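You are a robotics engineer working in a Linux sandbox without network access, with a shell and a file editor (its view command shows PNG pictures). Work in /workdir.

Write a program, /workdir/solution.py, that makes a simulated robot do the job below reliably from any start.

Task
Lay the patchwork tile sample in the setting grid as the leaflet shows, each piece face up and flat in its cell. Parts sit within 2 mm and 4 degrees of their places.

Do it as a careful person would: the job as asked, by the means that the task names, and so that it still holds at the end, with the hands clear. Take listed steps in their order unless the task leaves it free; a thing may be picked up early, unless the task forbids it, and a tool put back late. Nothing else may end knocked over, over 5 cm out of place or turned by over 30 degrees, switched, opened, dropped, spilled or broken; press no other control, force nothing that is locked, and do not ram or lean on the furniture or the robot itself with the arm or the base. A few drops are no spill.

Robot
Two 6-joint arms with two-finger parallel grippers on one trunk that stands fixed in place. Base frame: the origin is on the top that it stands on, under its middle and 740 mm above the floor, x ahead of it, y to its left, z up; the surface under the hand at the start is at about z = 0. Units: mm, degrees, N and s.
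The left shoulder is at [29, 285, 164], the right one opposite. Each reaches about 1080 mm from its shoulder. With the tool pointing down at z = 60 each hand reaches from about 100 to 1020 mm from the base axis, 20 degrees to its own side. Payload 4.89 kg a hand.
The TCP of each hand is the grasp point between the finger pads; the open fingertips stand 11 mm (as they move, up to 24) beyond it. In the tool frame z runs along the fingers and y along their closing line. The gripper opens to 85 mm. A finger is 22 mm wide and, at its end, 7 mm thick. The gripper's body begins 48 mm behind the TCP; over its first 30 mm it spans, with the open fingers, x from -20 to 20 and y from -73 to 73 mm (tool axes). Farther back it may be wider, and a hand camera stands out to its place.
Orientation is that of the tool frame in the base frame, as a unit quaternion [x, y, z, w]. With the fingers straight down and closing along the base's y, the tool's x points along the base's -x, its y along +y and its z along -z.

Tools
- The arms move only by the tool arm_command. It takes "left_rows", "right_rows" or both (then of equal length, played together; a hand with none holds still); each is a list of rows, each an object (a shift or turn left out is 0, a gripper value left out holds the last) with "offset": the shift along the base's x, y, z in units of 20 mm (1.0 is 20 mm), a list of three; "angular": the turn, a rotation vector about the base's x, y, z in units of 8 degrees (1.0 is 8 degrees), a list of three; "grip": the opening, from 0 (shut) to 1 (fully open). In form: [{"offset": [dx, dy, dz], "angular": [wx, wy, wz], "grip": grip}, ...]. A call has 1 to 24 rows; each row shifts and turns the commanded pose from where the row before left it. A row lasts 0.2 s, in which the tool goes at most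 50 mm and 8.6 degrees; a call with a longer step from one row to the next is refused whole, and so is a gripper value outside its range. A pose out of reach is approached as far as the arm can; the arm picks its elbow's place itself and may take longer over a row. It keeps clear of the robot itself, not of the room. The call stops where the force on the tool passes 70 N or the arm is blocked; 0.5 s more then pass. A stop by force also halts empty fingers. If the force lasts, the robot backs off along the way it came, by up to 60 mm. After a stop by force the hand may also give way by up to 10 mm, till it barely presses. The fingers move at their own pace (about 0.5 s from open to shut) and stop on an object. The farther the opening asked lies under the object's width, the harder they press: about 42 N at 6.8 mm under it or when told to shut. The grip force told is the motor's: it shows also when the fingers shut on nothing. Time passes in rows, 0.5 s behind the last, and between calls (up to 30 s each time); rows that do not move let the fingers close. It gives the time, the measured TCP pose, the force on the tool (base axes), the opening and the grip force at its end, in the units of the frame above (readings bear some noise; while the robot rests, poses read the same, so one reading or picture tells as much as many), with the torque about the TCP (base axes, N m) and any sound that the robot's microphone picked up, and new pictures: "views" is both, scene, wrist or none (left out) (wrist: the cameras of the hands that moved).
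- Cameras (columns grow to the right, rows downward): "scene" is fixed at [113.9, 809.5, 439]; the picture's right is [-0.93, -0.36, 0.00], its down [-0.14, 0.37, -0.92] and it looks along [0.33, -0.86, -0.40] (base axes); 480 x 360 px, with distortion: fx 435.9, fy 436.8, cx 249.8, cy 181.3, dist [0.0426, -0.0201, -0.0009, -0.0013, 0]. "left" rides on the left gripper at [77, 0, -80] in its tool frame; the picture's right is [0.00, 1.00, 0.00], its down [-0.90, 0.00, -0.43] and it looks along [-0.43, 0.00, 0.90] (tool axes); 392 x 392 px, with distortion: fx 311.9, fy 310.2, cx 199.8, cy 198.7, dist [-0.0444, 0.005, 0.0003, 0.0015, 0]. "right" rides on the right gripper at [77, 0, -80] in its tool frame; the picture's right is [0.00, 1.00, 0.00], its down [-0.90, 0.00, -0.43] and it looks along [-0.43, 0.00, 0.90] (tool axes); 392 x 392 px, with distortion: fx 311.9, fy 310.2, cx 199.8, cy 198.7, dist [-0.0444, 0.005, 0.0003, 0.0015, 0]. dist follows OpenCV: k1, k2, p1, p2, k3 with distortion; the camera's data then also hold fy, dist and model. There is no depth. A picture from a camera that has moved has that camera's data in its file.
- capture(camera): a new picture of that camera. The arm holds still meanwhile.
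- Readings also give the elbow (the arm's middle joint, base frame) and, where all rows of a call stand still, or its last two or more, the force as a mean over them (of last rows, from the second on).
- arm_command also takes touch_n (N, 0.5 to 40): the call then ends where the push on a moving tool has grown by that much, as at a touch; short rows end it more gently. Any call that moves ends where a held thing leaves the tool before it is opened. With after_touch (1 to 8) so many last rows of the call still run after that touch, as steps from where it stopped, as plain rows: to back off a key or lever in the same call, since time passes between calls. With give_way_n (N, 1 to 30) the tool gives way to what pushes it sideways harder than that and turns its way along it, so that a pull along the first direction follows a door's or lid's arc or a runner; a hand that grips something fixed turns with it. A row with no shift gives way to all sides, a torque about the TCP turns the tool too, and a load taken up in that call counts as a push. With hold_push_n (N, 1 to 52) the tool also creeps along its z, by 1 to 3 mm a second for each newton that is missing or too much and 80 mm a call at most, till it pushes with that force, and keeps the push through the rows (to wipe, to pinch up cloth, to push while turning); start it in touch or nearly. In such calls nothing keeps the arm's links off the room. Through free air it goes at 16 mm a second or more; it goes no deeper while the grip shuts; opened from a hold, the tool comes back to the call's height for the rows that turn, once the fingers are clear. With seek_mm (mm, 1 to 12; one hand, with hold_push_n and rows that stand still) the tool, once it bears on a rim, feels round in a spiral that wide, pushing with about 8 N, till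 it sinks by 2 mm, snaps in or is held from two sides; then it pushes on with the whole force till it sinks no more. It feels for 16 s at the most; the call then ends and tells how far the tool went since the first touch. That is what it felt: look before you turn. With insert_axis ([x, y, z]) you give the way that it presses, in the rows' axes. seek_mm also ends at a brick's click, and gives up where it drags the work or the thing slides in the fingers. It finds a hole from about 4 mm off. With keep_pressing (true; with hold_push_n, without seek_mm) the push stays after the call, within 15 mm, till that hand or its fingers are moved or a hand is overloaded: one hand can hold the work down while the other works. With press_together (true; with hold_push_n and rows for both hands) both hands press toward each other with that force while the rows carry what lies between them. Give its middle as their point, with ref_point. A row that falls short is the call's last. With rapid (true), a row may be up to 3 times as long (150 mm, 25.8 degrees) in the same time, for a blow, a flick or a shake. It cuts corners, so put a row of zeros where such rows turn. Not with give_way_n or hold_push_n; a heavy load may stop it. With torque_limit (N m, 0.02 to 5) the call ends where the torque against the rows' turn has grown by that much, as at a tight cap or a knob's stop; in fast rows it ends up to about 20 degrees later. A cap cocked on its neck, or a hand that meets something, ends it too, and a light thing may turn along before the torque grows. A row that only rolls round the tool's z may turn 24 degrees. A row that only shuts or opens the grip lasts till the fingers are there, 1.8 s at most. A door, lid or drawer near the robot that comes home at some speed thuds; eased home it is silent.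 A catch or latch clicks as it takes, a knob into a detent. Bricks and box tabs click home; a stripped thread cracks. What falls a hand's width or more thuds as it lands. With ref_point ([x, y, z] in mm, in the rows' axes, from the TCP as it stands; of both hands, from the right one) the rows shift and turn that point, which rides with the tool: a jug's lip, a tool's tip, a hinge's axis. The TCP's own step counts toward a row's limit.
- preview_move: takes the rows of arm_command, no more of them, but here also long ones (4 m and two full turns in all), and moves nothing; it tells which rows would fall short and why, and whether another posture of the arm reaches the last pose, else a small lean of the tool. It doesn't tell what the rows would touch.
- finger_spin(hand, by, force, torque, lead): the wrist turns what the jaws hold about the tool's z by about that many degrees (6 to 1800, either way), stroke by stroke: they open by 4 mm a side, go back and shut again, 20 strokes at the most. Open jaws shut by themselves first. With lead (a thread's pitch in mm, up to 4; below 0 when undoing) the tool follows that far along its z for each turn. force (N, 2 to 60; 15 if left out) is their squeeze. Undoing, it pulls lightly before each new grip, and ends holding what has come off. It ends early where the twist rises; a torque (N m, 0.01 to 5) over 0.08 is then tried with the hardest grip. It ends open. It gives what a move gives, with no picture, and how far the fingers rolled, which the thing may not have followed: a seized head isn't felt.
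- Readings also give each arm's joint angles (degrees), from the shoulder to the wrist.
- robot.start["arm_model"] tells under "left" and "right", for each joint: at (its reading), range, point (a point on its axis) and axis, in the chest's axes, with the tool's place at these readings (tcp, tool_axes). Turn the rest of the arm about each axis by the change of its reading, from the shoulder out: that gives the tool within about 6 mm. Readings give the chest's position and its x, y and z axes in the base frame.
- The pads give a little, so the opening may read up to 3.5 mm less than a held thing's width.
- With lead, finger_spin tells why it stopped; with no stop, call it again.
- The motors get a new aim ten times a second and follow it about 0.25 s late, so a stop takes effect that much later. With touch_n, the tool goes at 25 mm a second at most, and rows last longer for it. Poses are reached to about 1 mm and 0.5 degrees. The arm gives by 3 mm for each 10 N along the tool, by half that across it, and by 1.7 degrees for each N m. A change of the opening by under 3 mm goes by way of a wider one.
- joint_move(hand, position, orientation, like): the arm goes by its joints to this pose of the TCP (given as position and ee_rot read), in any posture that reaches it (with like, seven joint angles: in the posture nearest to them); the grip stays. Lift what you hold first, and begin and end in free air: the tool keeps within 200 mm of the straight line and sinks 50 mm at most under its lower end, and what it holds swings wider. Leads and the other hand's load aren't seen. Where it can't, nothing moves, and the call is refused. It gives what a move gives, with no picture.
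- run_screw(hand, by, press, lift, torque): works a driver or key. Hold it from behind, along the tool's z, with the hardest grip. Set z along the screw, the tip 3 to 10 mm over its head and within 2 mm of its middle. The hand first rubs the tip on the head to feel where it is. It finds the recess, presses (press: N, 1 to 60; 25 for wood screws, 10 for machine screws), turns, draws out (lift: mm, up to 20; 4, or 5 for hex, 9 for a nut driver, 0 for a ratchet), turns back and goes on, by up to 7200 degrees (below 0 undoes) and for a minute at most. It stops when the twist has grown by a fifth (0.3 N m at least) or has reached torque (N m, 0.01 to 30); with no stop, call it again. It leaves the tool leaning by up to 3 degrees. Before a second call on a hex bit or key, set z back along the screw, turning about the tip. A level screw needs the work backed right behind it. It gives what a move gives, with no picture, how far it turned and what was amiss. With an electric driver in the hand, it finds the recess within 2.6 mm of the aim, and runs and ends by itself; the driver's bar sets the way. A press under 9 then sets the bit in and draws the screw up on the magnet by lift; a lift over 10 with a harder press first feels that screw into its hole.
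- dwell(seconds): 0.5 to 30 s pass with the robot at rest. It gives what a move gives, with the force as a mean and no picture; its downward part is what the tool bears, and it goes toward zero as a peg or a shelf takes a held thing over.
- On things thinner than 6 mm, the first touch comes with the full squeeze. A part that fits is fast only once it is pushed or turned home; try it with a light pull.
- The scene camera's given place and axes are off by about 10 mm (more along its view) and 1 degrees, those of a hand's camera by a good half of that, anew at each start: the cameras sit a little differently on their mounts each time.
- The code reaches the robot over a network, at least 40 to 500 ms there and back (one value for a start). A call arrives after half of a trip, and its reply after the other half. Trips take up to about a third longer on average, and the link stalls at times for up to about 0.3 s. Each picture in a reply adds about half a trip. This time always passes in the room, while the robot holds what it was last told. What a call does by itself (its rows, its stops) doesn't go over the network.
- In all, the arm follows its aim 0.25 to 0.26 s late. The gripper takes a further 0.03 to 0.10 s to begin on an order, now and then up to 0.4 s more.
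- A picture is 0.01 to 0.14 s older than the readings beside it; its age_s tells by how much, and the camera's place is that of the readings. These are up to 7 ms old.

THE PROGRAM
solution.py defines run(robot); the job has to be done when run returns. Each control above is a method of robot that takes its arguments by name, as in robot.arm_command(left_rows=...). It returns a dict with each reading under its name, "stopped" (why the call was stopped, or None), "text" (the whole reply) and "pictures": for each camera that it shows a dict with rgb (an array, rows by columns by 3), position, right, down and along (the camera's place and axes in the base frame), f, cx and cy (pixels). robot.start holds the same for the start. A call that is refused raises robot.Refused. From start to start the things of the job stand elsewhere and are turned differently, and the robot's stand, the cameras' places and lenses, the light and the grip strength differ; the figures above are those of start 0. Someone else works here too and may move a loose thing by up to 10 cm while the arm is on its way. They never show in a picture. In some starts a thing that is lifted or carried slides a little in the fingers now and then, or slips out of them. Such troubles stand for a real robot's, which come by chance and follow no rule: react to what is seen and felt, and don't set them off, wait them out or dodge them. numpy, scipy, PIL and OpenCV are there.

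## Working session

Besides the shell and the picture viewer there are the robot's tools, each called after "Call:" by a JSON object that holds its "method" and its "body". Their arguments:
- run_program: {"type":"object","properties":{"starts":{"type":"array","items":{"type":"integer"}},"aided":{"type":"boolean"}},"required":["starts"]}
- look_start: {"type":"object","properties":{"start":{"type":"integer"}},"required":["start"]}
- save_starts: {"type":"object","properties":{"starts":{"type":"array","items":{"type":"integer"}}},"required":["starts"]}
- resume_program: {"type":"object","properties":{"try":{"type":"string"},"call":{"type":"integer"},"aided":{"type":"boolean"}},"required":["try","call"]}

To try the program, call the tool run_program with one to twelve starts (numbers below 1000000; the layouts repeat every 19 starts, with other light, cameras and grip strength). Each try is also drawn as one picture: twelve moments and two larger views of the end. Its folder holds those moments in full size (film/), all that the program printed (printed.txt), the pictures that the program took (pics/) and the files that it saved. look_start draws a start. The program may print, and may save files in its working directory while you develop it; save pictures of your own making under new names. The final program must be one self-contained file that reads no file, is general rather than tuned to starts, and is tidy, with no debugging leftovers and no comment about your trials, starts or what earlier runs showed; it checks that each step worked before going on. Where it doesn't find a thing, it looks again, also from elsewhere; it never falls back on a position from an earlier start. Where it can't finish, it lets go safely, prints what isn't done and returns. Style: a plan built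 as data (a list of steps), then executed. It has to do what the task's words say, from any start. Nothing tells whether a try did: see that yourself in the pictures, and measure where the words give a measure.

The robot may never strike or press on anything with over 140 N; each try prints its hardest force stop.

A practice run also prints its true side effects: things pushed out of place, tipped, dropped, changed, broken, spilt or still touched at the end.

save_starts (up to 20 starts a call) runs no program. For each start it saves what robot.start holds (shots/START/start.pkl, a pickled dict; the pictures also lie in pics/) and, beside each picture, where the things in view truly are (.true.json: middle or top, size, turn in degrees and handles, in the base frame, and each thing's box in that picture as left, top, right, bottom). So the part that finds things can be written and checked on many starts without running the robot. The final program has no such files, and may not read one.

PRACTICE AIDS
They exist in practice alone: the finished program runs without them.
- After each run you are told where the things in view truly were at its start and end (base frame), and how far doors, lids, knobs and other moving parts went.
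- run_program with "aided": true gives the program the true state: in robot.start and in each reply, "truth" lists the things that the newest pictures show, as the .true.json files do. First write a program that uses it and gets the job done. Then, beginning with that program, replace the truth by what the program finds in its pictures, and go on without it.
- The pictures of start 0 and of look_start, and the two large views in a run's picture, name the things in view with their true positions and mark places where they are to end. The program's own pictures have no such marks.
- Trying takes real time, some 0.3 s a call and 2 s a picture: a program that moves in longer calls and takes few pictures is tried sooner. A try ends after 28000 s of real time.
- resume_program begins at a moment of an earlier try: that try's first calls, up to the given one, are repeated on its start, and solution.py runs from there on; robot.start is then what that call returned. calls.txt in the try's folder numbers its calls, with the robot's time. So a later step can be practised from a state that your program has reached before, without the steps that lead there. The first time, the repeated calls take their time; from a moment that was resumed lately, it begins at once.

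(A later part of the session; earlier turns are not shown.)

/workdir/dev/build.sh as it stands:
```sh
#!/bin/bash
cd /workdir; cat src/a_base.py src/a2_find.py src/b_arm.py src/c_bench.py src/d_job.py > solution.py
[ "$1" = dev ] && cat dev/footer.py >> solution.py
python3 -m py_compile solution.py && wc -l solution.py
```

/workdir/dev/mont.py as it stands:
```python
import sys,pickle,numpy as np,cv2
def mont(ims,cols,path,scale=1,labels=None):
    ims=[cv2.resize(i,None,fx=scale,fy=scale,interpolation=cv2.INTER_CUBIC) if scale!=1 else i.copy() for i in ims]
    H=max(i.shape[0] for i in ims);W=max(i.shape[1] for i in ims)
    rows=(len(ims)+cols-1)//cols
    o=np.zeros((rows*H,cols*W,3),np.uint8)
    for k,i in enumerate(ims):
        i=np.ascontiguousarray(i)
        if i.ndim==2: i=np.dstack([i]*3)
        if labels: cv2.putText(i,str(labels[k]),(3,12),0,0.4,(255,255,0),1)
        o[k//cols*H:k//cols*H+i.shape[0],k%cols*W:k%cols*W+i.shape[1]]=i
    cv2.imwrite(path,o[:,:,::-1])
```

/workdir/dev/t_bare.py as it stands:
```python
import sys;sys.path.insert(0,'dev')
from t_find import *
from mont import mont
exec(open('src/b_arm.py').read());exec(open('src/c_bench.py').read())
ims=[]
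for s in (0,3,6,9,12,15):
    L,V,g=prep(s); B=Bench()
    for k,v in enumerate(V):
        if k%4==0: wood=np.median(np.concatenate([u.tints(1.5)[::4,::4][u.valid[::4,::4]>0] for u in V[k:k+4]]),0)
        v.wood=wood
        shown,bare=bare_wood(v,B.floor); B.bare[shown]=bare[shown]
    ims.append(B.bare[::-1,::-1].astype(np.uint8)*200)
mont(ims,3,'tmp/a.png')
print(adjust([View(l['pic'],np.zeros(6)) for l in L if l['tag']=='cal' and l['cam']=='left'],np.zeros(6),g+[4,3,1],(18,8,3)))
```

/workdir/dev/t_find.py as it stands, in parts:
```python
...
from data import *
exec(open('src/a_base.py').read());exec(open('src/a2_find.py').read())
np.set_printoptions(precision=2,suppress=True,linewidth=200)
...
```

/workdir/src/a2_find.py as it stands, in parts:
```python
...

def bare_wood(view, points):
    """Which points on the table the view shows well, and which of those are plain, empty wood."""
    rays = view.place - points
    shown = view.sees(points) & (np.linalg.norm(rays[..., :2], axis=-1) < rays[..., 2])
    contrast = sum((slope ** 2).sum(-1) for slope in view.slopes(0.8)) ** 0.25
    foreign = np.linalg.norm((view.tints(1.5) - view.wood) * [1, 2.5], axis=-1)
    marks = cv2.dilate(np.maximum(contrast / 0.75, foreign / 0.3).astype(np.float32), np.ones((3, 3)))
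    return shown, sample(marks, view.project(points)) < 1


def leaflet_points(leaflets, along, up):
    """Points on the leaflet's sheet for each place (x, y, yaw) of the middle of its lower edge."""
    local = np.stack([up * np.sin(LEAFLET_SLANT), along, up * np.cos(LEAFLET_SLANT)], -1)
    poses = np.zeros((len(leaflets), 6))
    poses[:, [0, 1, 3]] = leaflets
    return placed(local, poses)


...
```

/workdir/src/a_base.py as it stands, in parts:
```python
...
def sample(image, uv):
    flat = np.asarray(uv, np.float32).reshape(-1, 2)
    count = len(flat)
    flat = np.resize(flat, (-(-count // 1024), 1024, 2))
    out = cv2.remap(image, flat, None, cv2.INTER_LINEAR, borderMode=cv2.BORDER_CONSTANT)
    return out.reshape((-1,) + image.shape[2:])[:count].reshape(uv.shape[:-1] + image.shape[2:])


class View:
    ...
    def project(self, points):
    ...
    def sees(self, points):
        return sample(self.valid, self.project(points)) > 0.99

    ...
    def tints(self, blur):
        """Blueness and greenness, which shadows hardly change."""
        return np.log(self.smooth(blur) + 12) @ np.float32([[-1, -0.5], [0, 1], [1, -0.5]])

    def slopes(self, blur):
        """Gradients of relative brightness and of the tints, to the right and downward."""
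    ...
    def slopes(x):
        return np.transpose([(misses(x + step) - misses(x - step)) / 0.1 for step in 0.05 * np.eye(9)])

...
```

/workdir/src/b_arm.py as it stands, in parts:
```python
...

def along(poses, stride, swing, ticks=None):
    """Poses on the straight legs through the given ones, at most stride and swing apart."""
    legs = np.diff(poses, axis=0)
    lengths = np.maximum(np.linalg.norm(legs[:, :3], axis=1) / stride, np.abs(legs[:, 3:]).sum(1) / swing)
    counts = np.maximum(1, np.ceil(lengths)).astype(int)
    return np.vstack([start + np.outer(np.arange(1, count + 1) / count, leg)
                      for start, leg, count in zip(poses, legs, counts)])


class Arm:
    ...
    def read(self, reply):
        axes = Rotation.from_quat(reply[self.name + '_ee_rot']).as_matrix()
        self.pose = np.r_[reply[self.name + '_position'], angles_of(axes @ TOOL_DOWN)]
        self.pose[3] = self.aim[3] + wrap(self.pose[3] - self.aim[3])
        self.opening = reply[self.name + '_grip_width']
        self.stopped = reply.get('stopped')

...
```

```bash
cd /workdir && cat src/d_job.py
```

```text
# ------------------------------------------------------------------ the job

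class Hold:
    """How a piece sits in the fingers."""

    def __init__(self, piece, tool_place, axes):
        self.piece = piece
        self.offset = (piece.pose[:3] - tool_place) @ axes
        self.axes = axes.T @ axes_of(piece.pose[3:])

    def piece_pose(self, tool_place, axes):
        return np.r_[tool_place + axes @ self.offset, angles_of(axes @ self.axes)]

    def tool_pose(self, place, yaw, lean):
        """The tool pose that brings the middle of the piece's top to this place."""
        return np.r_[place - tool_axes(yaw, lean) @ self.offset, yaw, lean, 0]

    def upright(self):
        """The lean of the tool at which the piece is level, and the piece's yaw against the tool's."""
        normal = TOOL_DOWN @ self.axes[:, 2]
        lean = -np.degrees(np.arctan2(normal[0], normal[2]))
        return lean, angles_of(tool_axes(0, lean) @ self.axes)[0]


class Job:
    def __init__(self, robot):
        self.robot, self.bench = robot, Bench()
        self.arms = [Arm(robot, 'left'), Arm(robot, 'right')]
        self.arm, self.hold = self.arms[0], None

    # ---- moving about

    def routes(self, goal):
        """Ways from the tool's pose to the goal: straight, round the leaflet, or by a point in the open."""
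        arm, grid = self.arm, self.bench.grid
        ends = [raised(pose, max(0, TRAVEL_HEIGHT - pose[2])) for pose in (arm.aim, goal)]
        gates = [[np.r_[grid[0] + 70, pose[1] + 40 * np.sign(pose[1] - grid[1]), pose[2:]]]
                 if pose[0] > grid[0] + 130 else [] for pose in ends]
        hub = np.r_[280, 190 * arm.side, max(ends[0][2], ends[1][2])]
        middles = [[], [np.r_[hub, (ends[0][3:] + ends[1][3:]) / 2]], [np.r_[hub, end[3:]] for end in ends]]
        return [[ends[0], *gates[0], *middle, *gates[1], ends[1], goal] for middle in middles]

    def way_to(self, goal, *onward):
        """The first route to the goal that is clear and in reach, as are the poses after it; else None."""
        for route in self.routes(goal):
            path = along(np.vstack([self.arm.aim, *route, *onward]), 20, 10)
            least = min(2, self.bench.clearance(self.arm.aim) - 2)
            if self.bench.clearance(path) > least and self.arm.reaches([*route, *onward]):
                kept = [pose for pose, last in zip(route, [self.arm.aim] + route) if np.abs(pose - last).max() > 0.5]
                return kept or [goal]
        return None

    def move(self, *poses, **options):
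        """Moves the working arm and checks that it arrived with what it holds."""
        arrived = self.arm.go(*poses, **options)
        self.check_hold()
        if not arrived:
            raise Setback(f'the {self.arm.name} arm stopped short ({self.arm.stopped})')

    def travel(self, goal, **options):
        """Moves to the goal if there is a way; tells whether there was."""
        route = self.way_to(goal)
        if route:
            self.move(*route, **options)
        return bool(route)

    def check_hold(self):
        if self.hold and self.arm.stopped:
            self.arm.play(np.tile(self.arm.aim, (2, 1)))
        if self.hold and self.arm.opening < self.hold.piece.size[1] - 4.5:
            piece, self.hold = self.hold.piece, None
            self.fallen = piece, self.arm.pose[:2].copy()
            raise Setback(f'the {piece.kind} piece slipped from the fingers')

    def park(self):
        side = self.arm.side
        if not self.travel(np.r_[400, side * max(450, 400 + side * self.bench.grid[1]), 260, 0, 0, 0]):
            raise Setback(f'the {self.arm.name} arm finds no way to its resting place')

    def use(self, arm):
        if arm is not self.arm:
            self.park()
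            self.arm = arm

    # ---- looking

    def locate_grid(self):
        for arm in self.arms:
            arm.go(np.r_[min(arm.pose[0], 400), arm.pose[1], 275, 0, 0, 0], opening=FULL_OPENING)
        self.arms[1].go(np.r_[400, -450, 275, 0, 0, 0])
        for x, y in ((320, 0), (320, -170), (320, 170), (230, -90), (230, 90), (400, -90), (400, 90)):
            self.move(camera_at(np.r_[x, y, 380], 0, CAMERA_SLANT))
            score, *place = find_grid(self.arm.look())
            if score > 0.4:
                self.bench.grid = np.array(place)
                return
        raise Setback('the setting grid is not in sight')

    def calibrate(self):
        """Measures the grid and how the working arm's camera sits, from views of the grid's floor."""
        arm, grid = self.arm, self.bench.grid
        arm.bias, pictures, gaps = np.zeros(3), [], []
        for yaw, lean, ahead, z in ((0, CAMERA_SLANT, -20, 290), (70, 20, -40, 260), (90, 0, 20, 150), (45, 0, 45, 150),
                                    (0, 0, -90, 180), (-45, 0, 45, 150), (-135, 0, 45, 150), (-110, 15, -55, 260)):
            yaw *= arm.side
            if self.travel(camera_at(np.r_[grid[:2], z] + ahead * turn_z(yaw)[:, 0], yaw, lean)):
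                view = arm.look()
                pictures.append(view.picture)
                gaps.append(arm.pose[:3] - view.tool_place)
        if len(pictures) < 5:
            raise Setback(f'the {arm.name} camera cannot be brought over the grid')
        arm.bias = np.mean(gaps, 0)
        views = [View({**picture, 'position': picture['position'] + arm.bias}, arm.mount) for picture in pictures]
        mount, grid, _ = adjust([view for view in views if view.place[2] > 220], arm.mount, grid, (18, 8, 3))
        for view in views:
            view.set_mount(mount)
        mount, grid, miss = adjust(views, mount, grid, (8, 3, 2))
        if miss > 0.5:
            raise Setback(f'the views of the {arm.name} camera do not agree on the grid')
        arm.mount, self.bench.grid = mount, grid

    def lookouts(self):
        """Tool poses for viewing the working arm's half of the bench: the usual ones, and those for its nooks."""
        (x, y, _), side = self.bench.grid, self.arm.side
        usual = [((x - 140, y + 80 * side, 380), 0, CAMERA_SLANT), ((290, 300 * side, 380), 0, 40),
                 ((x - 10, y + 330 * side, 380), 0, CAMERA_SLANT), ((x + 60, y + 220 * side, 370), 0, CAMERA_SLANT),
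                 ((x + 100, y + 350 * side, 360), 0, 10)]
        nooks = [(np.r_[self.arm.base + 235 * turn_z(yaw * side)[:2, 0], 195], yaw * side, 55) for yaw in (-65, -20, 25)]
        nooks += [((220, 60 * side, 260), 0, 40), ((x - 20, y + 480 * side, 370), 0, CAMERA_SLANT),
                  ((x + 160, y + 350 * side, 260), 0, 0), ((x + 40, y + 60 * side, 300), 0, 10)]
        return [[camera_at(np.array(place), yaw, lean) for place, yaw, lean in poses] for poses in (usual, nooks)]

    def survey(self):
        views = []
        for arm in self.arms:
            self.use(arm)
            self.calibrate()
            own = [arm.look() for pose in self.lookouts()[0] if self.travel(pose)]
            arm.wood = np.median(np.vstack([view.tints(1.5)[view.valid > 0][::16] for view in own]), 0)
            for view in own:
                view.wood = arm.wood
            views += own
        self.bench.leaflet, score = find_leaflet(views, self.bench.grid)
        if score < 0.03:
            raise Setback('the leaflet, which the hands must keep clear of, is not in sight')
        for view in views:
            self.bench.observe(view)

    def find(self, kind):
        """A loose piece of this kind; if none is known, both arms look round for one."""
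        def known():
            pieces = [piece for piece in self.bench.loose if piece.kind == kind]
            return max(pieces, default=None,
                       key=lambda p: (p.urgent, min(p.certainty, 1.3) - 0.2 * len(p.failed), -self.bench.gap_to_grid(p.pose)))

        for arm in self.arms[::1 if kind in FACES else -1]:
            if not known():
                self.use(arm)
                usual, nooks = self.lookouts()
                for pose in nooks + usual:
                    if not known() and self.travel(pose, opening=FULL_OPENING):
                        self.bench.observe(arm.look())
        if not known():
            raise LookupError(f'no {kind} piece is in sight')
        return known()

    def confirm(self, piece, views):
        """Measures the piece anew in close views; if it is not there, notes what is."""
        pose = measure(views, piece.kind, piece.pose)
        sure = certainty(views[-1], piece.kind, pose)
        if sure < 0.85:
            self.bench.loose.remove(piece)
            for other in self.bench.observe(views[-1], z=piece.pose[2], on_grid=piece.pose[2] > GRID_TOP):
                other.urgent |= piece.urgent and other.kind == piece.kind
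            raise Setback(f'the {piece.kind} piece is not where it was')
        rests = np.array([0, TRAY_FLOOR]) + THICKNESS
        level = rests[np.abs(rests - pose[2]).argmin()]
        if not pose[4:].any() and abs(level - pose[2]) < 3.5:
            pose = fit_box(views, piece.kind, np.r_[pose[:2], level, pose[3:]], [1, 1, 0, 1, 0, 0], rounds=5)[0]
        piece.pose, piece.certainty = pose, sure

    # ---- handling

    def choose_grip(self, piece):
        """The best grip on the piece that an arm reaches, with the way there."""
        for arm in sorted(self.arms, key=lambda arm: np.linalg.norm(piece.pose[:2] - arm.base)
                          - 150 * (arm is self.arm)):
            self.use(arm)
            for grip, shift in self.bench.grips(piece, arm)[:70]:
                route = self.way_to(grip.far, grip.near, grip.pose)
                if route:
                    return grip, shift, route
        raise Setback(f'no hand reaches the {piece.kind} piece')

    def take(self, piece):
        """Looks at the piece twice on the way down, grips and lifts it; gives the grip."""
        grip, shift, route = self.choose_grip(piece)
        arm, views = self.arm, []
        skew, lean = grip.pose[3] - piece.pose[3], grip.pose[4]
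        for _ in range(2):
            self.move(*route, opening=grip.opening)
            views.append(arm.look())
            self.confirm(piece, views)
            grip = self.bench.grip(piece, piece.pose[3] + skew, lean, shift)
            route = [grip.near]
        piece.failed.append((grip.pose[3], lean))
        if arm.go(grip.pose, opening=grip.opening, touch_n=4) and grip.square:
            arm.settle(grip.pose, 0.8, 4)
        if arm.pose[2] - grip.pose[2] > (1.8 if grip.square else 6):
            raise Setback(f'the fingers do not get down beside the {piece.kind} piece')
        arm.grip(piece.size[1] - 8)
        if arm.opening < piece.size[1] - 4:
            raise Setback(f'the fingers missed the {piece.kind} piece')
        grip.square &= arm.opening < piece.size[1] + 2
        self.bench.loose.remove(piece)
        self.hold = Hold(piece, arm.pose[:3], tool_axes(*arm.pose[3:]))
        self.move(grip.near)
        return grip

    def let_go(self):
        self.hold = None
        self.arm.grip(self.arm.opening + 7)

    def set_down(self):
        """Puts the held piece on a free spot, from where it can be gripped squarely."""
        arm, hold, piece = self.arm, self.hold, self.hold.piece
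        lean = arm.aim[4]
        attitude = axes_of(hold.piece_pose(np.zeros(3), tool_axes(0, lean))[3:])
        height = TRAY_FLOOR + 6 + np.abs(attitude[2]) @ [piece.size[0] / 2, piece.size[1] / 2, THICKNESS]
        for spot in self.bench.free_spots(piece, arm):
            if piece.kind == 'strip':
                yaws = wrap(spot[3] - angles_of(attitude)[0], 180) + np.array([-180, 0, 180])
            else:
                yaws = arm.aim[3] + np.arange(-120, 121, 30)
            poses = [hold.tool_pose(np.r_[spot[:2], height], yaw, lean) for yaw in yaws]
            poses = [pose for pose in poses if arm.twist(pose) < 150]
            for pose in sorted(poses, key=lambda pose: abs(pose[3] - arm.aim[3]))[:4]:
                route = self.way_to(pose, raised(pose, -12))
                if route:
                    self.move(*route)
                    arm.touch_down(18)
                    self.check_hold()
                    rest = hold.piece_pose(arm.pose[:3], tool_axes(*arm.pose[3:]))
                    self.let_go()
                    self.bench.loose.append(Piece(piece.kind, np.r_[rest[:2], 17, rest[3], 0, 0], 1.0, urgent=True))
                    self.move(raised(arm.aim, 30))
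                    return
        raise Setback(f'there is no free spot for the {piece.kind} piece')

    def release_pose(self, step, yaw):
        """The tool pose at which the held piece is level over its cell, the fingertips just above its neighbours."""
        lean, skew = self.hold.upright()
        cell = self.bench.cell(step)
        yaw += wrap(cell[3] - skew - yaw, self.hold.piece.period)
        pose = self.hold.tool_pose(np.r_[cell[:2], GRID_TOP + 0.7 + THICKNESS], yaw, lean)
        return raised(pose, max(0, LAID_TOP + 1 + lowest_tip(self.arm.opening, lean) - pose[2]))

    def put_in(self, step):
        """Carries the held piece over its cell, checks how it sits in the fingers, lowers it and lets go."""
        arm, piece = self.arm, self.hold.piece
        poses = [self.release_pose(step, yaw) for yaw in np.arange(-180, 181, piece.period) + step.turn]
        for pose in sorted(poses, key=arm.twist):
            route = self.way_to(raised(pose, 12), pose) if arm.twist(pose) < 160 else None
            if route:
                break
        else:
            raise Setback(f'the {arm.name} hand does not reach the cell')
        self.move(*route)
        view = arm.look()
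        expected = self.hold.piece_pose(view.tool_place, view.tool_axes)
        expected[3] = pose[3] + wrap(expected[3] - pose[3], piece.period)
        expected[4:] = 0
        piece.pose = fit_box([view], piece.kind, expected, [2.5, 1, 1.5, 1, 2, 0.5])[0]
        if certainty(view, piece.kind, piece.pose) < 0.7:
            raise Setback(f'the {piece.kind} piece does not sit squarely in the fingers')
        self.hold = Hold(piece, view.tool_place, view.tool_axes)
        pose = self.release_pose(step, pose[3])
        if abs(pose[4] - arm.aim[4]) > 8:
            raise Setback(f'the {piece.kind} piece has turned in the fingers')
        if arm.go(pose, touch_n=4):
            arm.settle(pose, 0.55)
        self.check_hold()
        if np.linalg.norm((arm.pose - pose)[:3]) > 2.5:
            raise Setback('something is in the way in the cell')
        self.let_go()
        self.move(raised(arm.aim, 30))

    def height_in_cell(self, middle):
        """Feels with shut fingers how far the piece stands above a laid one."""
        arm = self.arm
        tips = LAID_TOP + finger_reach(0)
        self.move(np.r_[middle[:2], tips + 9, arm.aim[3], 0, 0], opening=0)
        arm.touch_down(13)
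        return arm.pose[2] - tips

    def seat(self, step):
        """Checks by eye and touch that the piece lies flat in its cell, and eases it in if it rests on a rib."""
        arm, cell = self.arm, self.bench.cell(step)
        above = np.r_[cell[:2], 125 if step.kind == 'strip' else 90, arm.aim[3], 0, 0]
        for attempt in range(5):
            self.move(above, opening=SIZES[step.kind][1] + 25)
            view = arm.look()
            pose = measure([view], step.kind, cell, 1.5)
            miss = np.r_[(cell - pose)[:2], 0, cell[3] - pose[3], 0, 0]
            if certainty(view, step.kind, pose) < 0.6 or np.linalg.norm(miss[:2]) > 7:
                self.fallen = Piece(step.kind, cell, 1.0), cell[:2]
                raise Setback(f'the {step.kind} piece is not in its cell')
            if self.height_in_cell(cell) < 1.3:
                self.move(raised(arm.aim, 25))
                return
            stir = [np.r_[radius * turn_z(angle)[:2, 0], 0, 0, 0, 0]
                    for radius, angle in zip(np.linspace(0, 1 + attempt, 12), range(0, 720, 60))]
            arm.play(np.vstack([arm.aim + np.outer([0, 0.25, 0.5, 0.75], miss), arm.aim + miss + stir]), hold_push_n=4)
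            arm.aim = arm.pose.copy()
            self.move(raised(arm.aim, 25))
        raise LookupError(f'the {step.kind} piece does not sink into its cell')

    def recover(self):
        """Frees the hand after a setback and looks for a piece that fell."""
        arm = self.arm
        if self.hold:
            self.set_down()
        elif arm.pose[2] < TRAVEL_HEIGHT - 10:
            self.move(raised(arm.aim, 30))
        if self.fallen:
            (piece, place), self.fallen = self.fallen, None
            for shift, lean in (((0, 0), CAMERA_SLANT), ((-90, 0), 0), ((90, 0), 45), ((0, 90), CAMERA_SLANT), ((0, -90), CAMERA_SLANT)):
                if self.travel(camera_at(np.r_[place + shift, 250], 0, lean), opening=FULL_OPENING):
                    known, view = [p.pose for p in self.bench.loose], arm.look()
                    for z in (17.0, 36.0):
                        for seen in self.bench.observe(view, (piece.kind,), z, on_grid=z > GRID_TOP):
                            if all(np.hypot(*(seen.pose - pose)[:2]) > 8 for pose in known):
                                seen.urgent = True
                                return

    def lay(self, step):
        """Does one step of the plan, with further tries after setbacks."""
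        self.fallen = None
        for _ in range(14):
            try:
                self.recover()
                if not self.take(self.find(step.kind)).square:
                    self.set_down()
                    continue
                self.put_in(step)
                self.seat(step)
                self.bench.laid.append(Piece(step.kind, self.bench.cell(step), 1.0))
                return
            except Setback as setback:
                print(f'{step.place}: {setback}')
        raise LookupError('too many setbacks')


def run(robot):
    job, left = Job(robot), list(PLAN)
    try:
        job.locate_grid()
        job.survey()
        while left:
            job.lay(left[0])
            left.pop(0)
    except (Setback, LookupError, robot.Refused) as reason:
        print(f'Stopped: {reason}.')
    try:
        job.recover()
        job.park()
    except (Setback, robot.Refused) as reason:
        print(f'While clearing the hands: {reason}.')
    print('Not done: ' + '; '.join(f'{step.kind}, {step.place}' for step in left) if left else 'All pieces are laid.')
```

```bash
cd /workdir && python3 - <<'E'
import re
s=open('src/a2_find.py').read()
old=s[s.index("def bare_wood"):s.index("def leaflet_points")]
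new='''def bare_wood(view, points):
    """Which points on the table the view shows well, and which of those are plain, empty wood."""
    rays = view.place - points
    shown = view.sees(points) & (np.linalg.norm(rays[..., :2], axis=-1) < rays[..., 2])
    contrast = sum((slope ** 2).sum(-1) for slope in view.slopes(1.0)) ** 0.25
    foreign = np.linalg.norm((view.tints(1.5) - view.wood) * [1, 2.5], axis=-1)
    grain = np.percentile(contrast[(foreign < 0.3) & (view.valid > 0)].tolist() or [0], 75)
    marks = np.maximum(contrast / max(0.8, 1.6 * grain), foreign / 0.33).astype(np.float32)
    return shown, sample(cv2.dilate(marks, np.ones((3, 3))), view.project(points)) < 1


'''
open('src/a2_find.py','w').write(s.replace(old,new))
s=open('src/d_job.py').read()
s=s.replace("self.arm, self.hold = self.arms[0], None","self.arm, self.hold, self.fallen = self.arms[0], None, None")
open('src/d_job.py','w').write(s)
s=open('src/b_arm.py').read()
s=s.replace("def along(poses, stride, swing, ticks=None):","def along(poses, stride, swing):")
open('src/b_arm.py','w').write(s)
E
cat dev/t_find.py | head -30; python3 dev/t_bare.py
```

```text
import sys,time,json;sys.path.insert(0,'dev')
from data import *
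exec(open('src/a_base.py').read());exec(open('src/a2_find.py').read())
np.set_printoptions(precision=2,suppress=True,linewidth=200)
cv2.setNumThreads(1)
def alltruth(s,L):
    T=truth(L)
    for f in glob.glob(f'shots/{s}/**/*.true.json',recursive=True):
        for t in json.load(open(f))['things']:
            if not any(np.linalg.norm(np.array(t['centre'])-o['centre'])<3 and o['name']==t['name'] for o in T): T.append(t)
    return T
def kindof(t): return {'border':'strip'}.get(t['name'].split()[0],t['name'].split()[0])
def prep(s):
    L=load(s); import os
    f=f'tmp/cal_{s}.pkl'
    if os.path.exists(f): C=pickle.load(open(f,'rb'))
    else:
        g=max(find_grid(View(l['pic'],np.zeros(6))) for l in L if l['tag']=='first')[1:]; C={}
        for cam in ('left','right'):
            c=[l for l in L if l['cam']==cam and l['tag']=='cal']
            b=np.mean([l['place']-View(l['pic'],np.zeros(6)).tool_place for l in c],0)
            V=[View({**l['pic'],'position':l['pic']['position']+b},np.zeros(6)) for l in c]
            m,g2,r=adjust(V,np.zeros(6),g,(16,8,3,2)); C[cam]=m,b,g2,r
        pickle.dump(C,open(f,'wb'))
    V=[View({**l['pic'],'position':l['pic']['position']+C[l['cam']][1]},C[l['cam']][0]) for l in L if l['tag']=='survey']
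    return L,V,C['left'][2]
if __name__=='__main__':
  out=[]
  for s in map(int,sys.argv[2:]):
    L,V,g=prep(s); T=[t for t in alltruth(s,L) if 'size' in t and t['size'][2]==14]
(array([ 0.67, -7.08, 10.29, -0.38, -0.47,  0.06]), array([298.53,  -4.8 ,  -0.24]), np.float64(0.11444674749665015))
```

View /workdir/tmp/a.png

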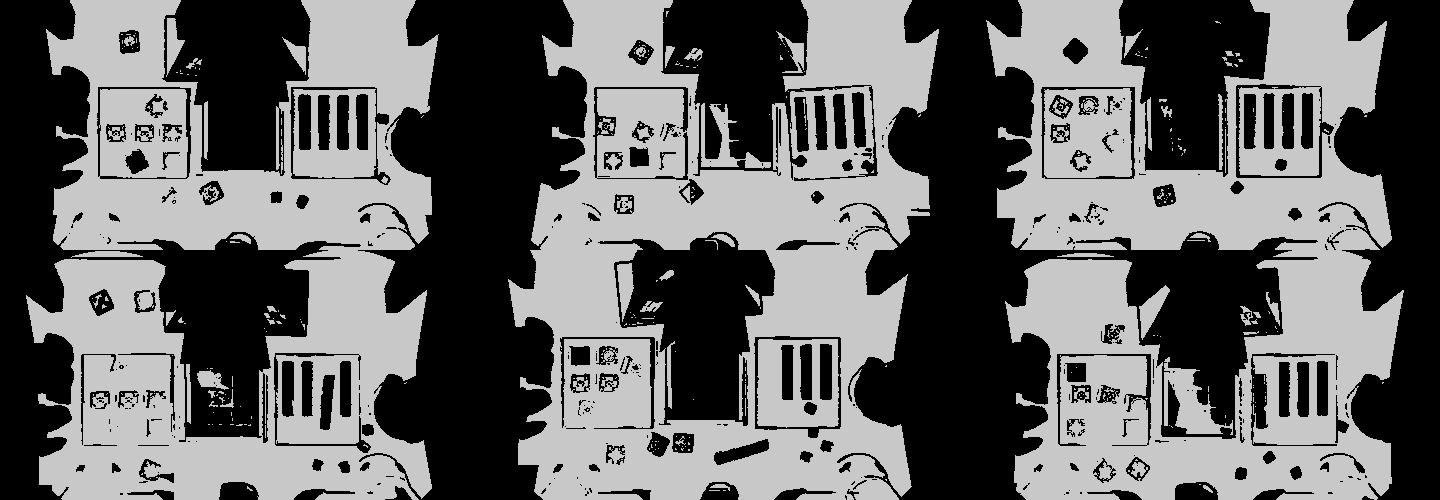

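```bash
cd /workdir && sed -i 's/max(0.8, 1.6 \* grain)/max(0.75, 1.45 * grain)/' src/a2_find.py && dev/build.sh dev
```

```text
1194 solution.py
```

Call:
{"method": "run_program", "body": {"starts": [0]}}

```text
start 0: the program ran to its end; ended at 1145 s after 754 calls; force stops 0; side effects: none; picture: runs/016_start0/film.png
truly, at the start (base frame, mm): star tile middle [350.0, 285.0, 13.0], turned -92.0 degrees; flower tile middle [148.0, 196.0, 7.0], turned -132.0 degrees; diamond tile middle [431.0, 247.0, 13.0], turned 49.0 degrees; diamond tile middle [350.0, 203.0, 13.0], turned -92.0 degrees; scroll tile middle [265.0, 307.0, 13.0], turned -151.0 degrees; wheel tile middle [268.0, 203.0, 13.0], turned -88.0 degrees; flower tile middle [172.0, 84.0, 7.0], turned -153.0 degrees; wheel tile middle [621.0, 331.0, 7.0], turned -84.0 degrees; star tile middle [350.0, 367.0, 13.0], turned -88.0 degrees; border strip middle [382.0, -199.0, 13.0], turned -90.0 degrees; corner piece middle [212.0, -433.0, 7.0], turned -32.0 degrees; border strip middle [382.0, -256.0, 13.0], turned -90.0 degrees; corner piece middle [393.0, -431.0, 7.0], turned 175.0 degrees; border strip middle [382.0, -313.0, 13.0], turned -90.0 degrees; corner piece middle [156.0, -109.0, 7.0], turned -1.0 degrees; border strip middle [382.0, -370.0, 13.0], turned -90.0 degrees
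truly, at the end (base frame, mm): star tile middle [404.0, 49.0, 25.0], turned -90.0 degrees; flower tile middle [404.0, -5.0, 25.0], turned -91.0 degrees; diamond tile middle [350.0, 49.0, 25.0], turned 90.0 degrees; diamond tile middle [404.0, -59.0, 25.0], turned -90.0 degrees; scroll tile middle [350.0, -5.0, 25.0], turned -90.0 degrees; wheel tile middle [350.0, -59.0, 25.0], turned -90.0 degrees; flower tile middle [296.0, 49.0, 25.0], turned -90.0 degrees; wheel tile middle [296.0, -5.0, 25.0], turned -90.0 degrees; star tile middle [296.0, -59.0, 25.0], turned 180.0 degrees; border strip middle [445.0, -5.0, 25.0], turned 0.0 degrees; corner piece middle [212.0, -433.0, 7.0], turned -32.0 degrees; border strip middle [350.0, 90.0, 25.0], turned -90.0 degrees; corner piece middle [393.0, -431.0, 7.0], turned 175.0 degrees; border strip middle [350.0, -100.0, 25.0], turned -90.0 degrees; corner piece middle [411.0, 181.0, 13.0], turned 0.0 degrees; border strip middle [255.0, -5.0, 25.0], turned 0.0 degrees
far row, middle: the flower piece slipped from the fingers
centre: the scroll piece does not sit squarely in the fingers
middle row, right: the wheel piece slipped from the fingers
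near row, middle: the wheel piece is not where it was
far border: the strip piece slipped from the fingers
far left corner: the corner piece does not sit squarely in the fingers
far left corner: the corner piece does not sit squarely in the fingers
far left corner: the corner piece does not sit squarely in the fingers
far left corner: the corner piece does not sit squarely in the fingers
far left corner: the corner piece does not sit squarely in the fingers
far left corner: the corner piece does not sit squarely in the fingers
far left corner: the corner piece does not sit squarely in the fingers
far left corner: the corner piece does not sit squarely in the fingers
far left corner: the corner piece does not sit squarely in the fingers
far left corner: the corner piece does not sit squarely in the fingers
far left corner: the corner piece does not sit squarely in the fingers
far left corner: the corner piece does not sit squarely in the fingers
far left corner: the corner piece does not sit squarely in the fingers
far left corner: the corner piece does not sit squarely in the fingers
Stopped: too many setbacks.
Not done: corner, far left corner; corner, far right corner; corner, near left corner; corner, near right corner
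```

```bash
cd /workdir && cut -c1-260 runs/016_start0/trace.txt | head -190
```

```text
cal left [-3.7  0.  11.7 -0.3  0.4  0.3] [ 1.2  0.4 -0.8] [349.93, -5.06, 0.04]
cal right [-7.7  0.5  5.6 -0.1  0.5 -0.5] [ 0.  -0.6 -0.1] [349.84, -4.99, 0.06]
leaflet [509.8   7.9  -0.3] 17 [('corner', 155, -109, 15, 0, 2.1), ('flower', 147, 196, 15, 47, 1.3), ('star', 349, 367, 17, 1, 1.4), ('star', 349, 284, 19, -1, 1.4), ('diamond', 349, 202, 18, -1, 1.3), ('wheel', 266, 202, 18, 1, 1.3), ('scroll', 263, 307, 17,
 grip star left [349.4 285.   35.3  -1.7   0.    0. ] open 63 sq True cost 0.0 legs 1
    confirm pic 28 [350.1 284.8  19.7  -2.    0.    0. ] 1.37
    confirm pic 29 [350.1 284.9  20.2  -2.    0.    0. ] 1.28
 took [350.1 284.9  20.   -2.    0.    0. ] 1.28 w 50.1
    put_in pic 30 [403.9  49.2  49.   -0.1  -0.5   0. ] 0.99 inhand [-0.8 -0.1 16.7]
    seat pic 31 [404.   49.2  31.6   0.5   0.    0. ] 1.2
 height -0.1
LAID far row, left t 326
 grip flower left [148.3 195.9  31.7 -42.5  10.    0. ] open 63 sq True cost 1.4 legs 1
    confirm pic 32 [147.9 196.2  14.   47.6   0.    0. ] 1.31
    confirm pic 33 [147.9 196.2  14.2  47.5   0.    0. ] 1.06
  astray left [148.4 195.7  60.3 -42.6  10.    0. ] [148.8 195.3  60.3 -42.5   9.8  -0. ] stopped in row 5 (left hand): the held thing left the tool; the commanded pose is now the measured one
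!! far row, middle: the flower piece slipped from the fingers
 grip flower left [148.7 196.2  31.1 -43.   10.    0. ] open 63 sq True cost 1.4 legs 1
    confirm pic 35 [148.  197.   14.3  46.9   0.    0. ] 1.31
    confirm pic 36 [148.  197.   14.5  47.    0.    0. ] 1.09
 took [148.2 196.9  14.   47.    0.    0. ] 1.09 w 50.2
    put_in pic 37 [404.8  -5.4  50.1  -0.   -0.2  -0. ] 0.83 inhand [-3.9 -0.  16.8]
    seat pic 38 [404.2  -4.8  31.8  -0.7   0.    0. ] 1.08
 height 0.1
LAID far row, middle t 435
 grip diamond left [349.2 202.5  34.4  -2.    0.    0. ] open 63 sq True cost 0.2 legs 1
    confirm pic 39 [349.9 202.8  19.5  -1.9   0.    0. ] 1.34
    confirm pic 40 [349.9 202.8  20.1  -1.7   0.    0. ] 1.13
 took [350.  202.8  20.   -1.7   0.    0. ] 1.13 w 50.2
    put_in pic 41 [404.8 -59.   49.3  -0.3  -0.4   0. ] 0.9 inhand [-1.6  0.  16.5]
    seat pic 42 [404.4 -58.7  31.5   0.4   0.    0. ] 1.16
 height 0.1
LAID far row, right t 495
 grip diamond left [430.6 245.9  34.7 -40.6   0.    0. ] open 63 sq True cost 0.6 legs 1
    confirm pic 43 [431.  246.5  19.3  49.3   0.    0. ] 1.35
    confirm pic 44 [431.1 246.8  20.   49.4   0.    0. ] 1.18
 took [431.  246.8  20.   49.4   0.    0. ] 1.18 w 50.3
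    put_in pic 45 [350.1  49.3  49.4   0.    0.3  -0.1] 0.91 inhand [-1.   0.  17.3]
    seat pic 46 [350.6  48.9  31.7   0.3   0.    0. ] 1.16
 height 0.0
LAID middle row, left t 550
 grip scroll left [264.  308.   34.   29.4  10.    0. ] open 63 sq True cost 1.6 legs 1
    confirm pic 47 [265.6 307.1  18.3  29.5   0.    0. ] 1.37
    confirm pic 48 [265.5 307.3  19.4  29.4   0.    0. ] 1.21
 took [265.3 307.2  20.   29.4   0.    0. ] 1.21 w 49.9
    put_in pic 49 [350.2  -4.9  50.3  -0.4   0.8   0.1] 0.67 inhand [-2.1 -0.1 16.6]
!! centre: the scroll piece does not sit squarely in the fingers
 set down [171.3  -9.1  17.   -0.2   0.    0. ]
 grip scroll left [171.3  -9.1  33.1 -90.2   0.    0. ] open 63 sq True cost 0.5 legs 2
    confirm pic 50 [170.7  -9.7  12.1   0.1   0.    0. ] 1.24
    confirm pic 51 [170.8  -9.5  13.4  -0.1   0.    0. ] 1.02
 took [170.9  -9.2  14.   -0.1   0.    0. ] 1.02 w 50.1
    put_in pic 52 [350.   -3.9  49.1   0.3   0.1   0. ] 0.76 inhand [-0.5 -0.  17. ]
    seat pic 53 [350.7  -5.1  31.4  -0.1   0.    0. ] 1.02
 height 0.0
LAID centre t 683
 grip wheel left [266.8 202.4  34.7   2.    0.    0. ] open 63 sq True cost 0.4 legs 1
    confirm pic 54 [267.9 202.7  19.9   2.1   0.    0. ] 1.32
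    confirm pic 55 [267.9 202.8  20.    2.1   0.    0. ] 1.0
 took [267.9 202.8  20.    2.1   0.    0. ] 1.0 w 50.0
  astray left [349.6 -58.8  66.2 -89.9   0.1   0. ] [307.6  74.2  74.2 -42.3  -0.3   0.1] stopped in row 9 (left hand): the held thing left the tool; the commanded pose is now the measured one
!! middle row, right: the wheel piece slipped from the fingers
 grip wheel left [ 284.8  161.8   33.9 -107.1    0.     0. ] open 63 sq True cost 1.4 legs 1
    confirm pic 57 [285.4 159.7  22.8  73.    4.9  -0.6] 1.33
    confirm pic 58 [285.3 159.8  23.3  73.2   4.3  -1.2] 1.25
 took [285.3 159.8  23.3  73.2   4.3  -1.2] 1.25 w 49.9
    put_in pic 59 [350.2 -58.4  48.  -90.7  -1.3   0.4] 0.89 inhand [-0.2 -0.1 17.6]
    seat pic 60 [349.7 -59.7  31.4   0.1   0.    0. ] 1.32
 height 0.1
LAID middle row, right t 838
 grip flower left [172.   83.5  31.3 -62.7   0.    0. ] open 63 sq True cost 0.2 legs 1
    confirm pic 61 [171.9  83.1  13.1  27.1   0.    0. ] 1.29
    confirm pic 62 [171.9  83.2  13.7  27.1   0.    0. ] 1.2
 took [171.8  83.3  14.   27.2   0.    0. ] 1.2 w 49.8
    put_in pic 63 [296.4  48.6  50.7  -0.3   0.9  -0.4] 0.82 inhand [-0.8 -0.  15.4]
    seat pic 64 [296.1  48.8  31.4  -0.2   0.    0. ] 1.09
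 height 0.1
LAID near row, left t 914
 grip wheel left [619.9 330.6  31.4   5.5   0.    0. ] open 63 sq True cost 0.0 legs 2
    confirm pic 65 [620.4 330.5  14.2   5.7   0.    0. ] 1.28
    confirm pic 66 [620.5 330.5  13.5   5.4   0.    0. ] 0.19
!! near row, middle: the wheel piece is not where it was
 grip wheel left [681.1 307.5  27.3 110.3  40.    0. ] open 74 sq False cost 19.1 legs 3
    confirm pic 73 [684.1 302.4  14.7   5.4   0.    0. ] 1.28
    confirm pic 74 [684.  302.3  14.5   5.4   0.    0. ] 1.28
 took [684.1 302.3  14.    5.3   0.    0. ] 1.28 w 53.7
 set down [602.7 350.1  17.    5.2   0.    0. ]
 grip wheel left [602.7 350.1  33.1   5.2   0.    0. ] open 63 sq True cost 0.0 legs 3
    confirm pic 75 [602.4 348.9  14.2   9.8   0.    0. ] 1.34
    confirm pic 76 [602.6 348.9  14.5  10.    0.    0. ] 1.27
 took [602.8 349.   14.    9.8   0.    0. ] 1.27 w 50.2
    put_in pic 77 [296.2  -6.6  51.    0.   -0.1   0.4] 0.73 inhand [-0.8  0.  16.1]
    seat pic 78 [296.4  -5.7  32.1   0.2   0.    0. ] 0.97
 height 0.2
LAID near row, middle t 1209
 grip star left [349.9 365.4  33.4   2.    0.    0. ] open 63 sq True cost 0.2 legs 1
    confirm pic 79 [350.4 367.1  18.9   1.9   0.    0. ] 1.37
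    confirm pic 80 [350.1 366.9  20.2   2.1   0.    0. ] 1.28
 took [350.2 366.8  20.    2.1   0.    0. ] 1.28 w 50.0
    put_in pic 81 [295.4 -60.1  50.4 -89.8  -0.4   0.2] 1.11 inhand [-0.8 -0.  15.8]
    seat pic 82 [295.5 -60.1  31.1   0.1   0.    0. ] 1.34
 height 0.0
LAID near row, right t 1283
 grip strip right [ 381.4 -199.4   36.6    0.1    0.     0. ] open 37 sq True cost 0.2 legs 1
    confirm pic 83 [ 382.1 -199.5   18.     0.     0.     0. ] 1.7
    confirm pic 84 [ 382.  -199.3   19.2    0.     0.     0. ] 1.61
 took [ 382.  -199.3   20.     0.     0.     0. ] 1.61 w 23.8
  astray right [444.5  -5.2  69.   89.8   0.3   0. ] [421.9 -72.2  75.8  58.6   0.3   0.2] stopped in row 11 (right hand): the held thing left the tool; the commanded pose is now the measured one
!! far border: the strip piece slipped from the fingers
 grip strip right [ 408.6 -123.7   49.4   43.9    0.     0. ] open 37 sq False cost 12.7 legs 1
    confirm pic 86 [434.2 -99.   35.6  43.9   0.    0. ] 1.57
    confirm pic 87 [434.3 -99.1  35.6  44.1   0.    0. ] 1.54
 took [434.3 -99.1  35.6  44.1   0.    0. ] 1.54 w 24.2
 set down [ 342.4 -207.2   17.     0.1    0.     0. ]
 grip strip right [ 342.4 -207.2   35.9    0.1    0.     0. ] open 37 sq True cost 0.2 legs 1
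    confirm pic 88 [ 341.5 -206.3   18.6   -0.     0.     0. ] 1.71
    confirm pic 89 [ 341.5 -206.4   19.4   -0.     0.     0. ] 1.63
 took [ 341.5 -206.4   20.    -0.     0.     0. ] 1.63 w 23.9
    put_in pic 90 [445.2  -4.5  49.6  89.7   0.3   0. ] 1.51 inhand [ 0.1 -0.2 19.8]
    seat pic 91 [444.9  -6.7  32.3  90.4   0.    0. ] 1.19
 height -0.1
LAID far border t 1472
 grip strip right [ 381.  -256.6   36.5    0.1    0.     0. ] open 37 sq True cost 0.1 legs 1
    confirm pic 92 [ 381.7 -256.5   18.8    0.1    0.     0. ] 1.72
    confirm pic 93 [ 382.  -256.5   18.9    0.1    0.     0. ] 1.64
 took [ 381.8 -256.5   20.     0.1    0.     0. ] 1.64 w 24.1
    put_in pic 94 [350.6  91.   52.2   0.3  -0.2  -0. ] 1.46 inhand [-0.2 -0.3 16.8]
    seat pic 95 [348.   90.2  32.4   0.1   0.    0. ] 1.14
 height 0.1
LAID left border t 1542
 grip strip right [ 381.5 -314.4   36.6    0.2    0.     0. ] open 37 sq True cost 0.1 legs 1
    confirm pic 96 [ 381.9 -313.2   18.8    0.1    0.     0. ] 1.74
    confirm pic 97 [ 382.  -313.3   19.2    0.1    0.     0. ] 1.64
 took [ 381.8 -313.3   20.     0.1    0.     0. ] 1.64 w 24.0
    put_in pic 98 [ 350.7 -100.2   48.5    0.     0.6   -0. ] 1.51 inhand [-0.4 -0.2 20.4]
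    seat pic 99 [ 348.2 -100.1   32.5    0.2    0.     0. ] 1.05
 height -0.1
LAID right border t 1609
 grip strip right [ 381.4 -371.6   36.     0.1    0.     0. ] open 37 sq True cost 0.3 legs 1
    confirm pic 100 [ 381.8 -370.1   18.7    0.1    0.     0. ] 1.71
    confirm pic 101 [ 381.8 -370.2   19.7    0.1    0.     0. ] 1.63
 took [ 381.7 -370.2   20.     0.1    0.     0. ] 1.63 w 24.0
    put_in pic 102 [255.1  -4.3  50.7  89.6  -1.5   0.1] 1.56 inhand [ 0.6  0.3 17.8]
    seat pic 103 [254.3  -6.6  32.8  90.3   0.    0. ] 1.11
 height -0.1
LAID near border t 1681
 grip corner right [ 155.9 -109.    34.5   90.3    0.     0. ] open 37 sq True cost 0.7 legs 1
    confirm pic 104 [ 155.8 -109.6   13.7   -0.7    0.     0. ] 1.69
    confirm pic 105 [ 155.7 -109.3   13.6   -0.5    0.     0. ] 1.67
 took [ 155.7 -109.4   14.    -0.6    0.     0. ] 1.67 w 24.1
    put_in pic 106 [447.   89.   48.1   1.    0.7   0. ] 0.0 inhand [-1.7 -0.3 20.6]
!! far left corner: the corner piece does not sit squarely in the fingers
 set down [188.8  89.9  17.  -89.7   0.    0. ]
 grip corner left [188.8  89.9  35.9 -89.7   0.    0. ] open 37 sq True cost 0.7 legs 1
    confirm pic 107 [189.2  87.6   7.3 -88.6   0.4   3.4] 2.24
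    confirm pic 108 [189.2  87.9  10.2 -89.2   0.    0. ] 2.9
 took [189.2  87.9  10.2 -89.2   0.    0. ] 2.9 w 24.1
    put_in pic 109 [446.4  88.6  51.    0.6  -2.1  -0. ] 0.0 inhand [-1.3  0.2 18.5]
!! far left corner: the corner piece does not sit squarely in the fingers
 set down [414.3 179.7  17.   -0.1   0.    0. ]
 grip corner left [414.3 179.7  35.9  -0.1   0.    0. ] open 37 sq True cost 0.3 legs 2
    confirm pic 110 [415.6 179.1  13.   -0.2   0.    0. ] 1.9
    confirm pic 111 [414.6 179.2  15.8   0.3   0.    0. ] 2.08
 took [415.4 179.2  14.    0.1   0.    0. ] 2.08 w 24.0
    put_in pic 112 [444.6  90.6  52.   -0.2  -2.1   0. ] 0.0 inhand [-0.9  0.1 17.3]
!! far left corner: the corner piece does not sit squarely in the fingers
 set down [414.2 179.8  17.    0.1   0.    0. ]
 grip corner left [414.2 179.8  35.9   0.1   0.    0. ] open 37 sq True cost 0.3 legs 2
    confirm pic 113 [413.8 179.8  12.8   0.5   0.    0. ] 1.98
    confirm pic 114 [412.8 179.8  15.9   0.8   0.    0. ] 2.02
 took [413.7 179.8  14.    0.9   0.    0. ] 2.02 w 24.0
    put_in pic 115 [444.7  90.   52.5   0.4  -3.3  -0.1] 0.0 inhand [-0.7  0.3 17.2]
!! far left corner: the corner piece does not sit squarely in the fingers
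 set down [413.6 179.8  17.    0.1   0.    0. ]
 grip corner left [413.6 179.8  35.9   0.1   0.    0. ] open 37 sq True cost 0.3 legs 2
    confirm pic 116 [414.4 179.4  12.3  -0.1   0.    0. ] 1.88
    confirm pic 117 [413.5 179.2  14.9   0.3   0.    0. ] 2.02
 took [413.9 179.2  14.    0.2   0.    0. ] 2.02 w 23.9
    put_in pic 118 [445.4  90.   50.1   0.4  -2.2  -0. ] 0.0 inhand [-0.5 -0.2 17.9]
!! far left corner: the corner piece does not sit squarely in the fingers
 set down [414.4 180.4  17.    0.2   0.    0. ]
 grip corner left [414.4 180.4  35.9   0.2   0.    0. ] open 37 sq True cost 0.3 legs 2
    confirm pic 119 [414.6 180.8  12.5   0.6   0.    0. ] 1.96
    confirm pic 120 [413.6 180.8  15.8   0.7   0.    0. ] 2.05
 took [414.4 180.8  14.    0.8   0.    0. ] 2.05 w 24.0
    put_in pic 121 [445.5  89.7  51.1   0.8  -2.2  -0. ] 0.0 inhand [-0.5 -0.3 18. ]
!! far left corner: the corner piece does not sit squarely in the fingers
 set down [414.8 180.1  17.    0.1   0.    0. ]
 grip corner left [414.8 180.1  35.9   0.1   0.    0. ] open 37 sq True cost 0.3 legs 2
    confirm pic 122 [414.3 180.7  13.1   0.7   0.    0. ] 1.99
    confirm pic 123 [413.5 180.7  15.8   0.5   0.    0. ] 2.11
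```

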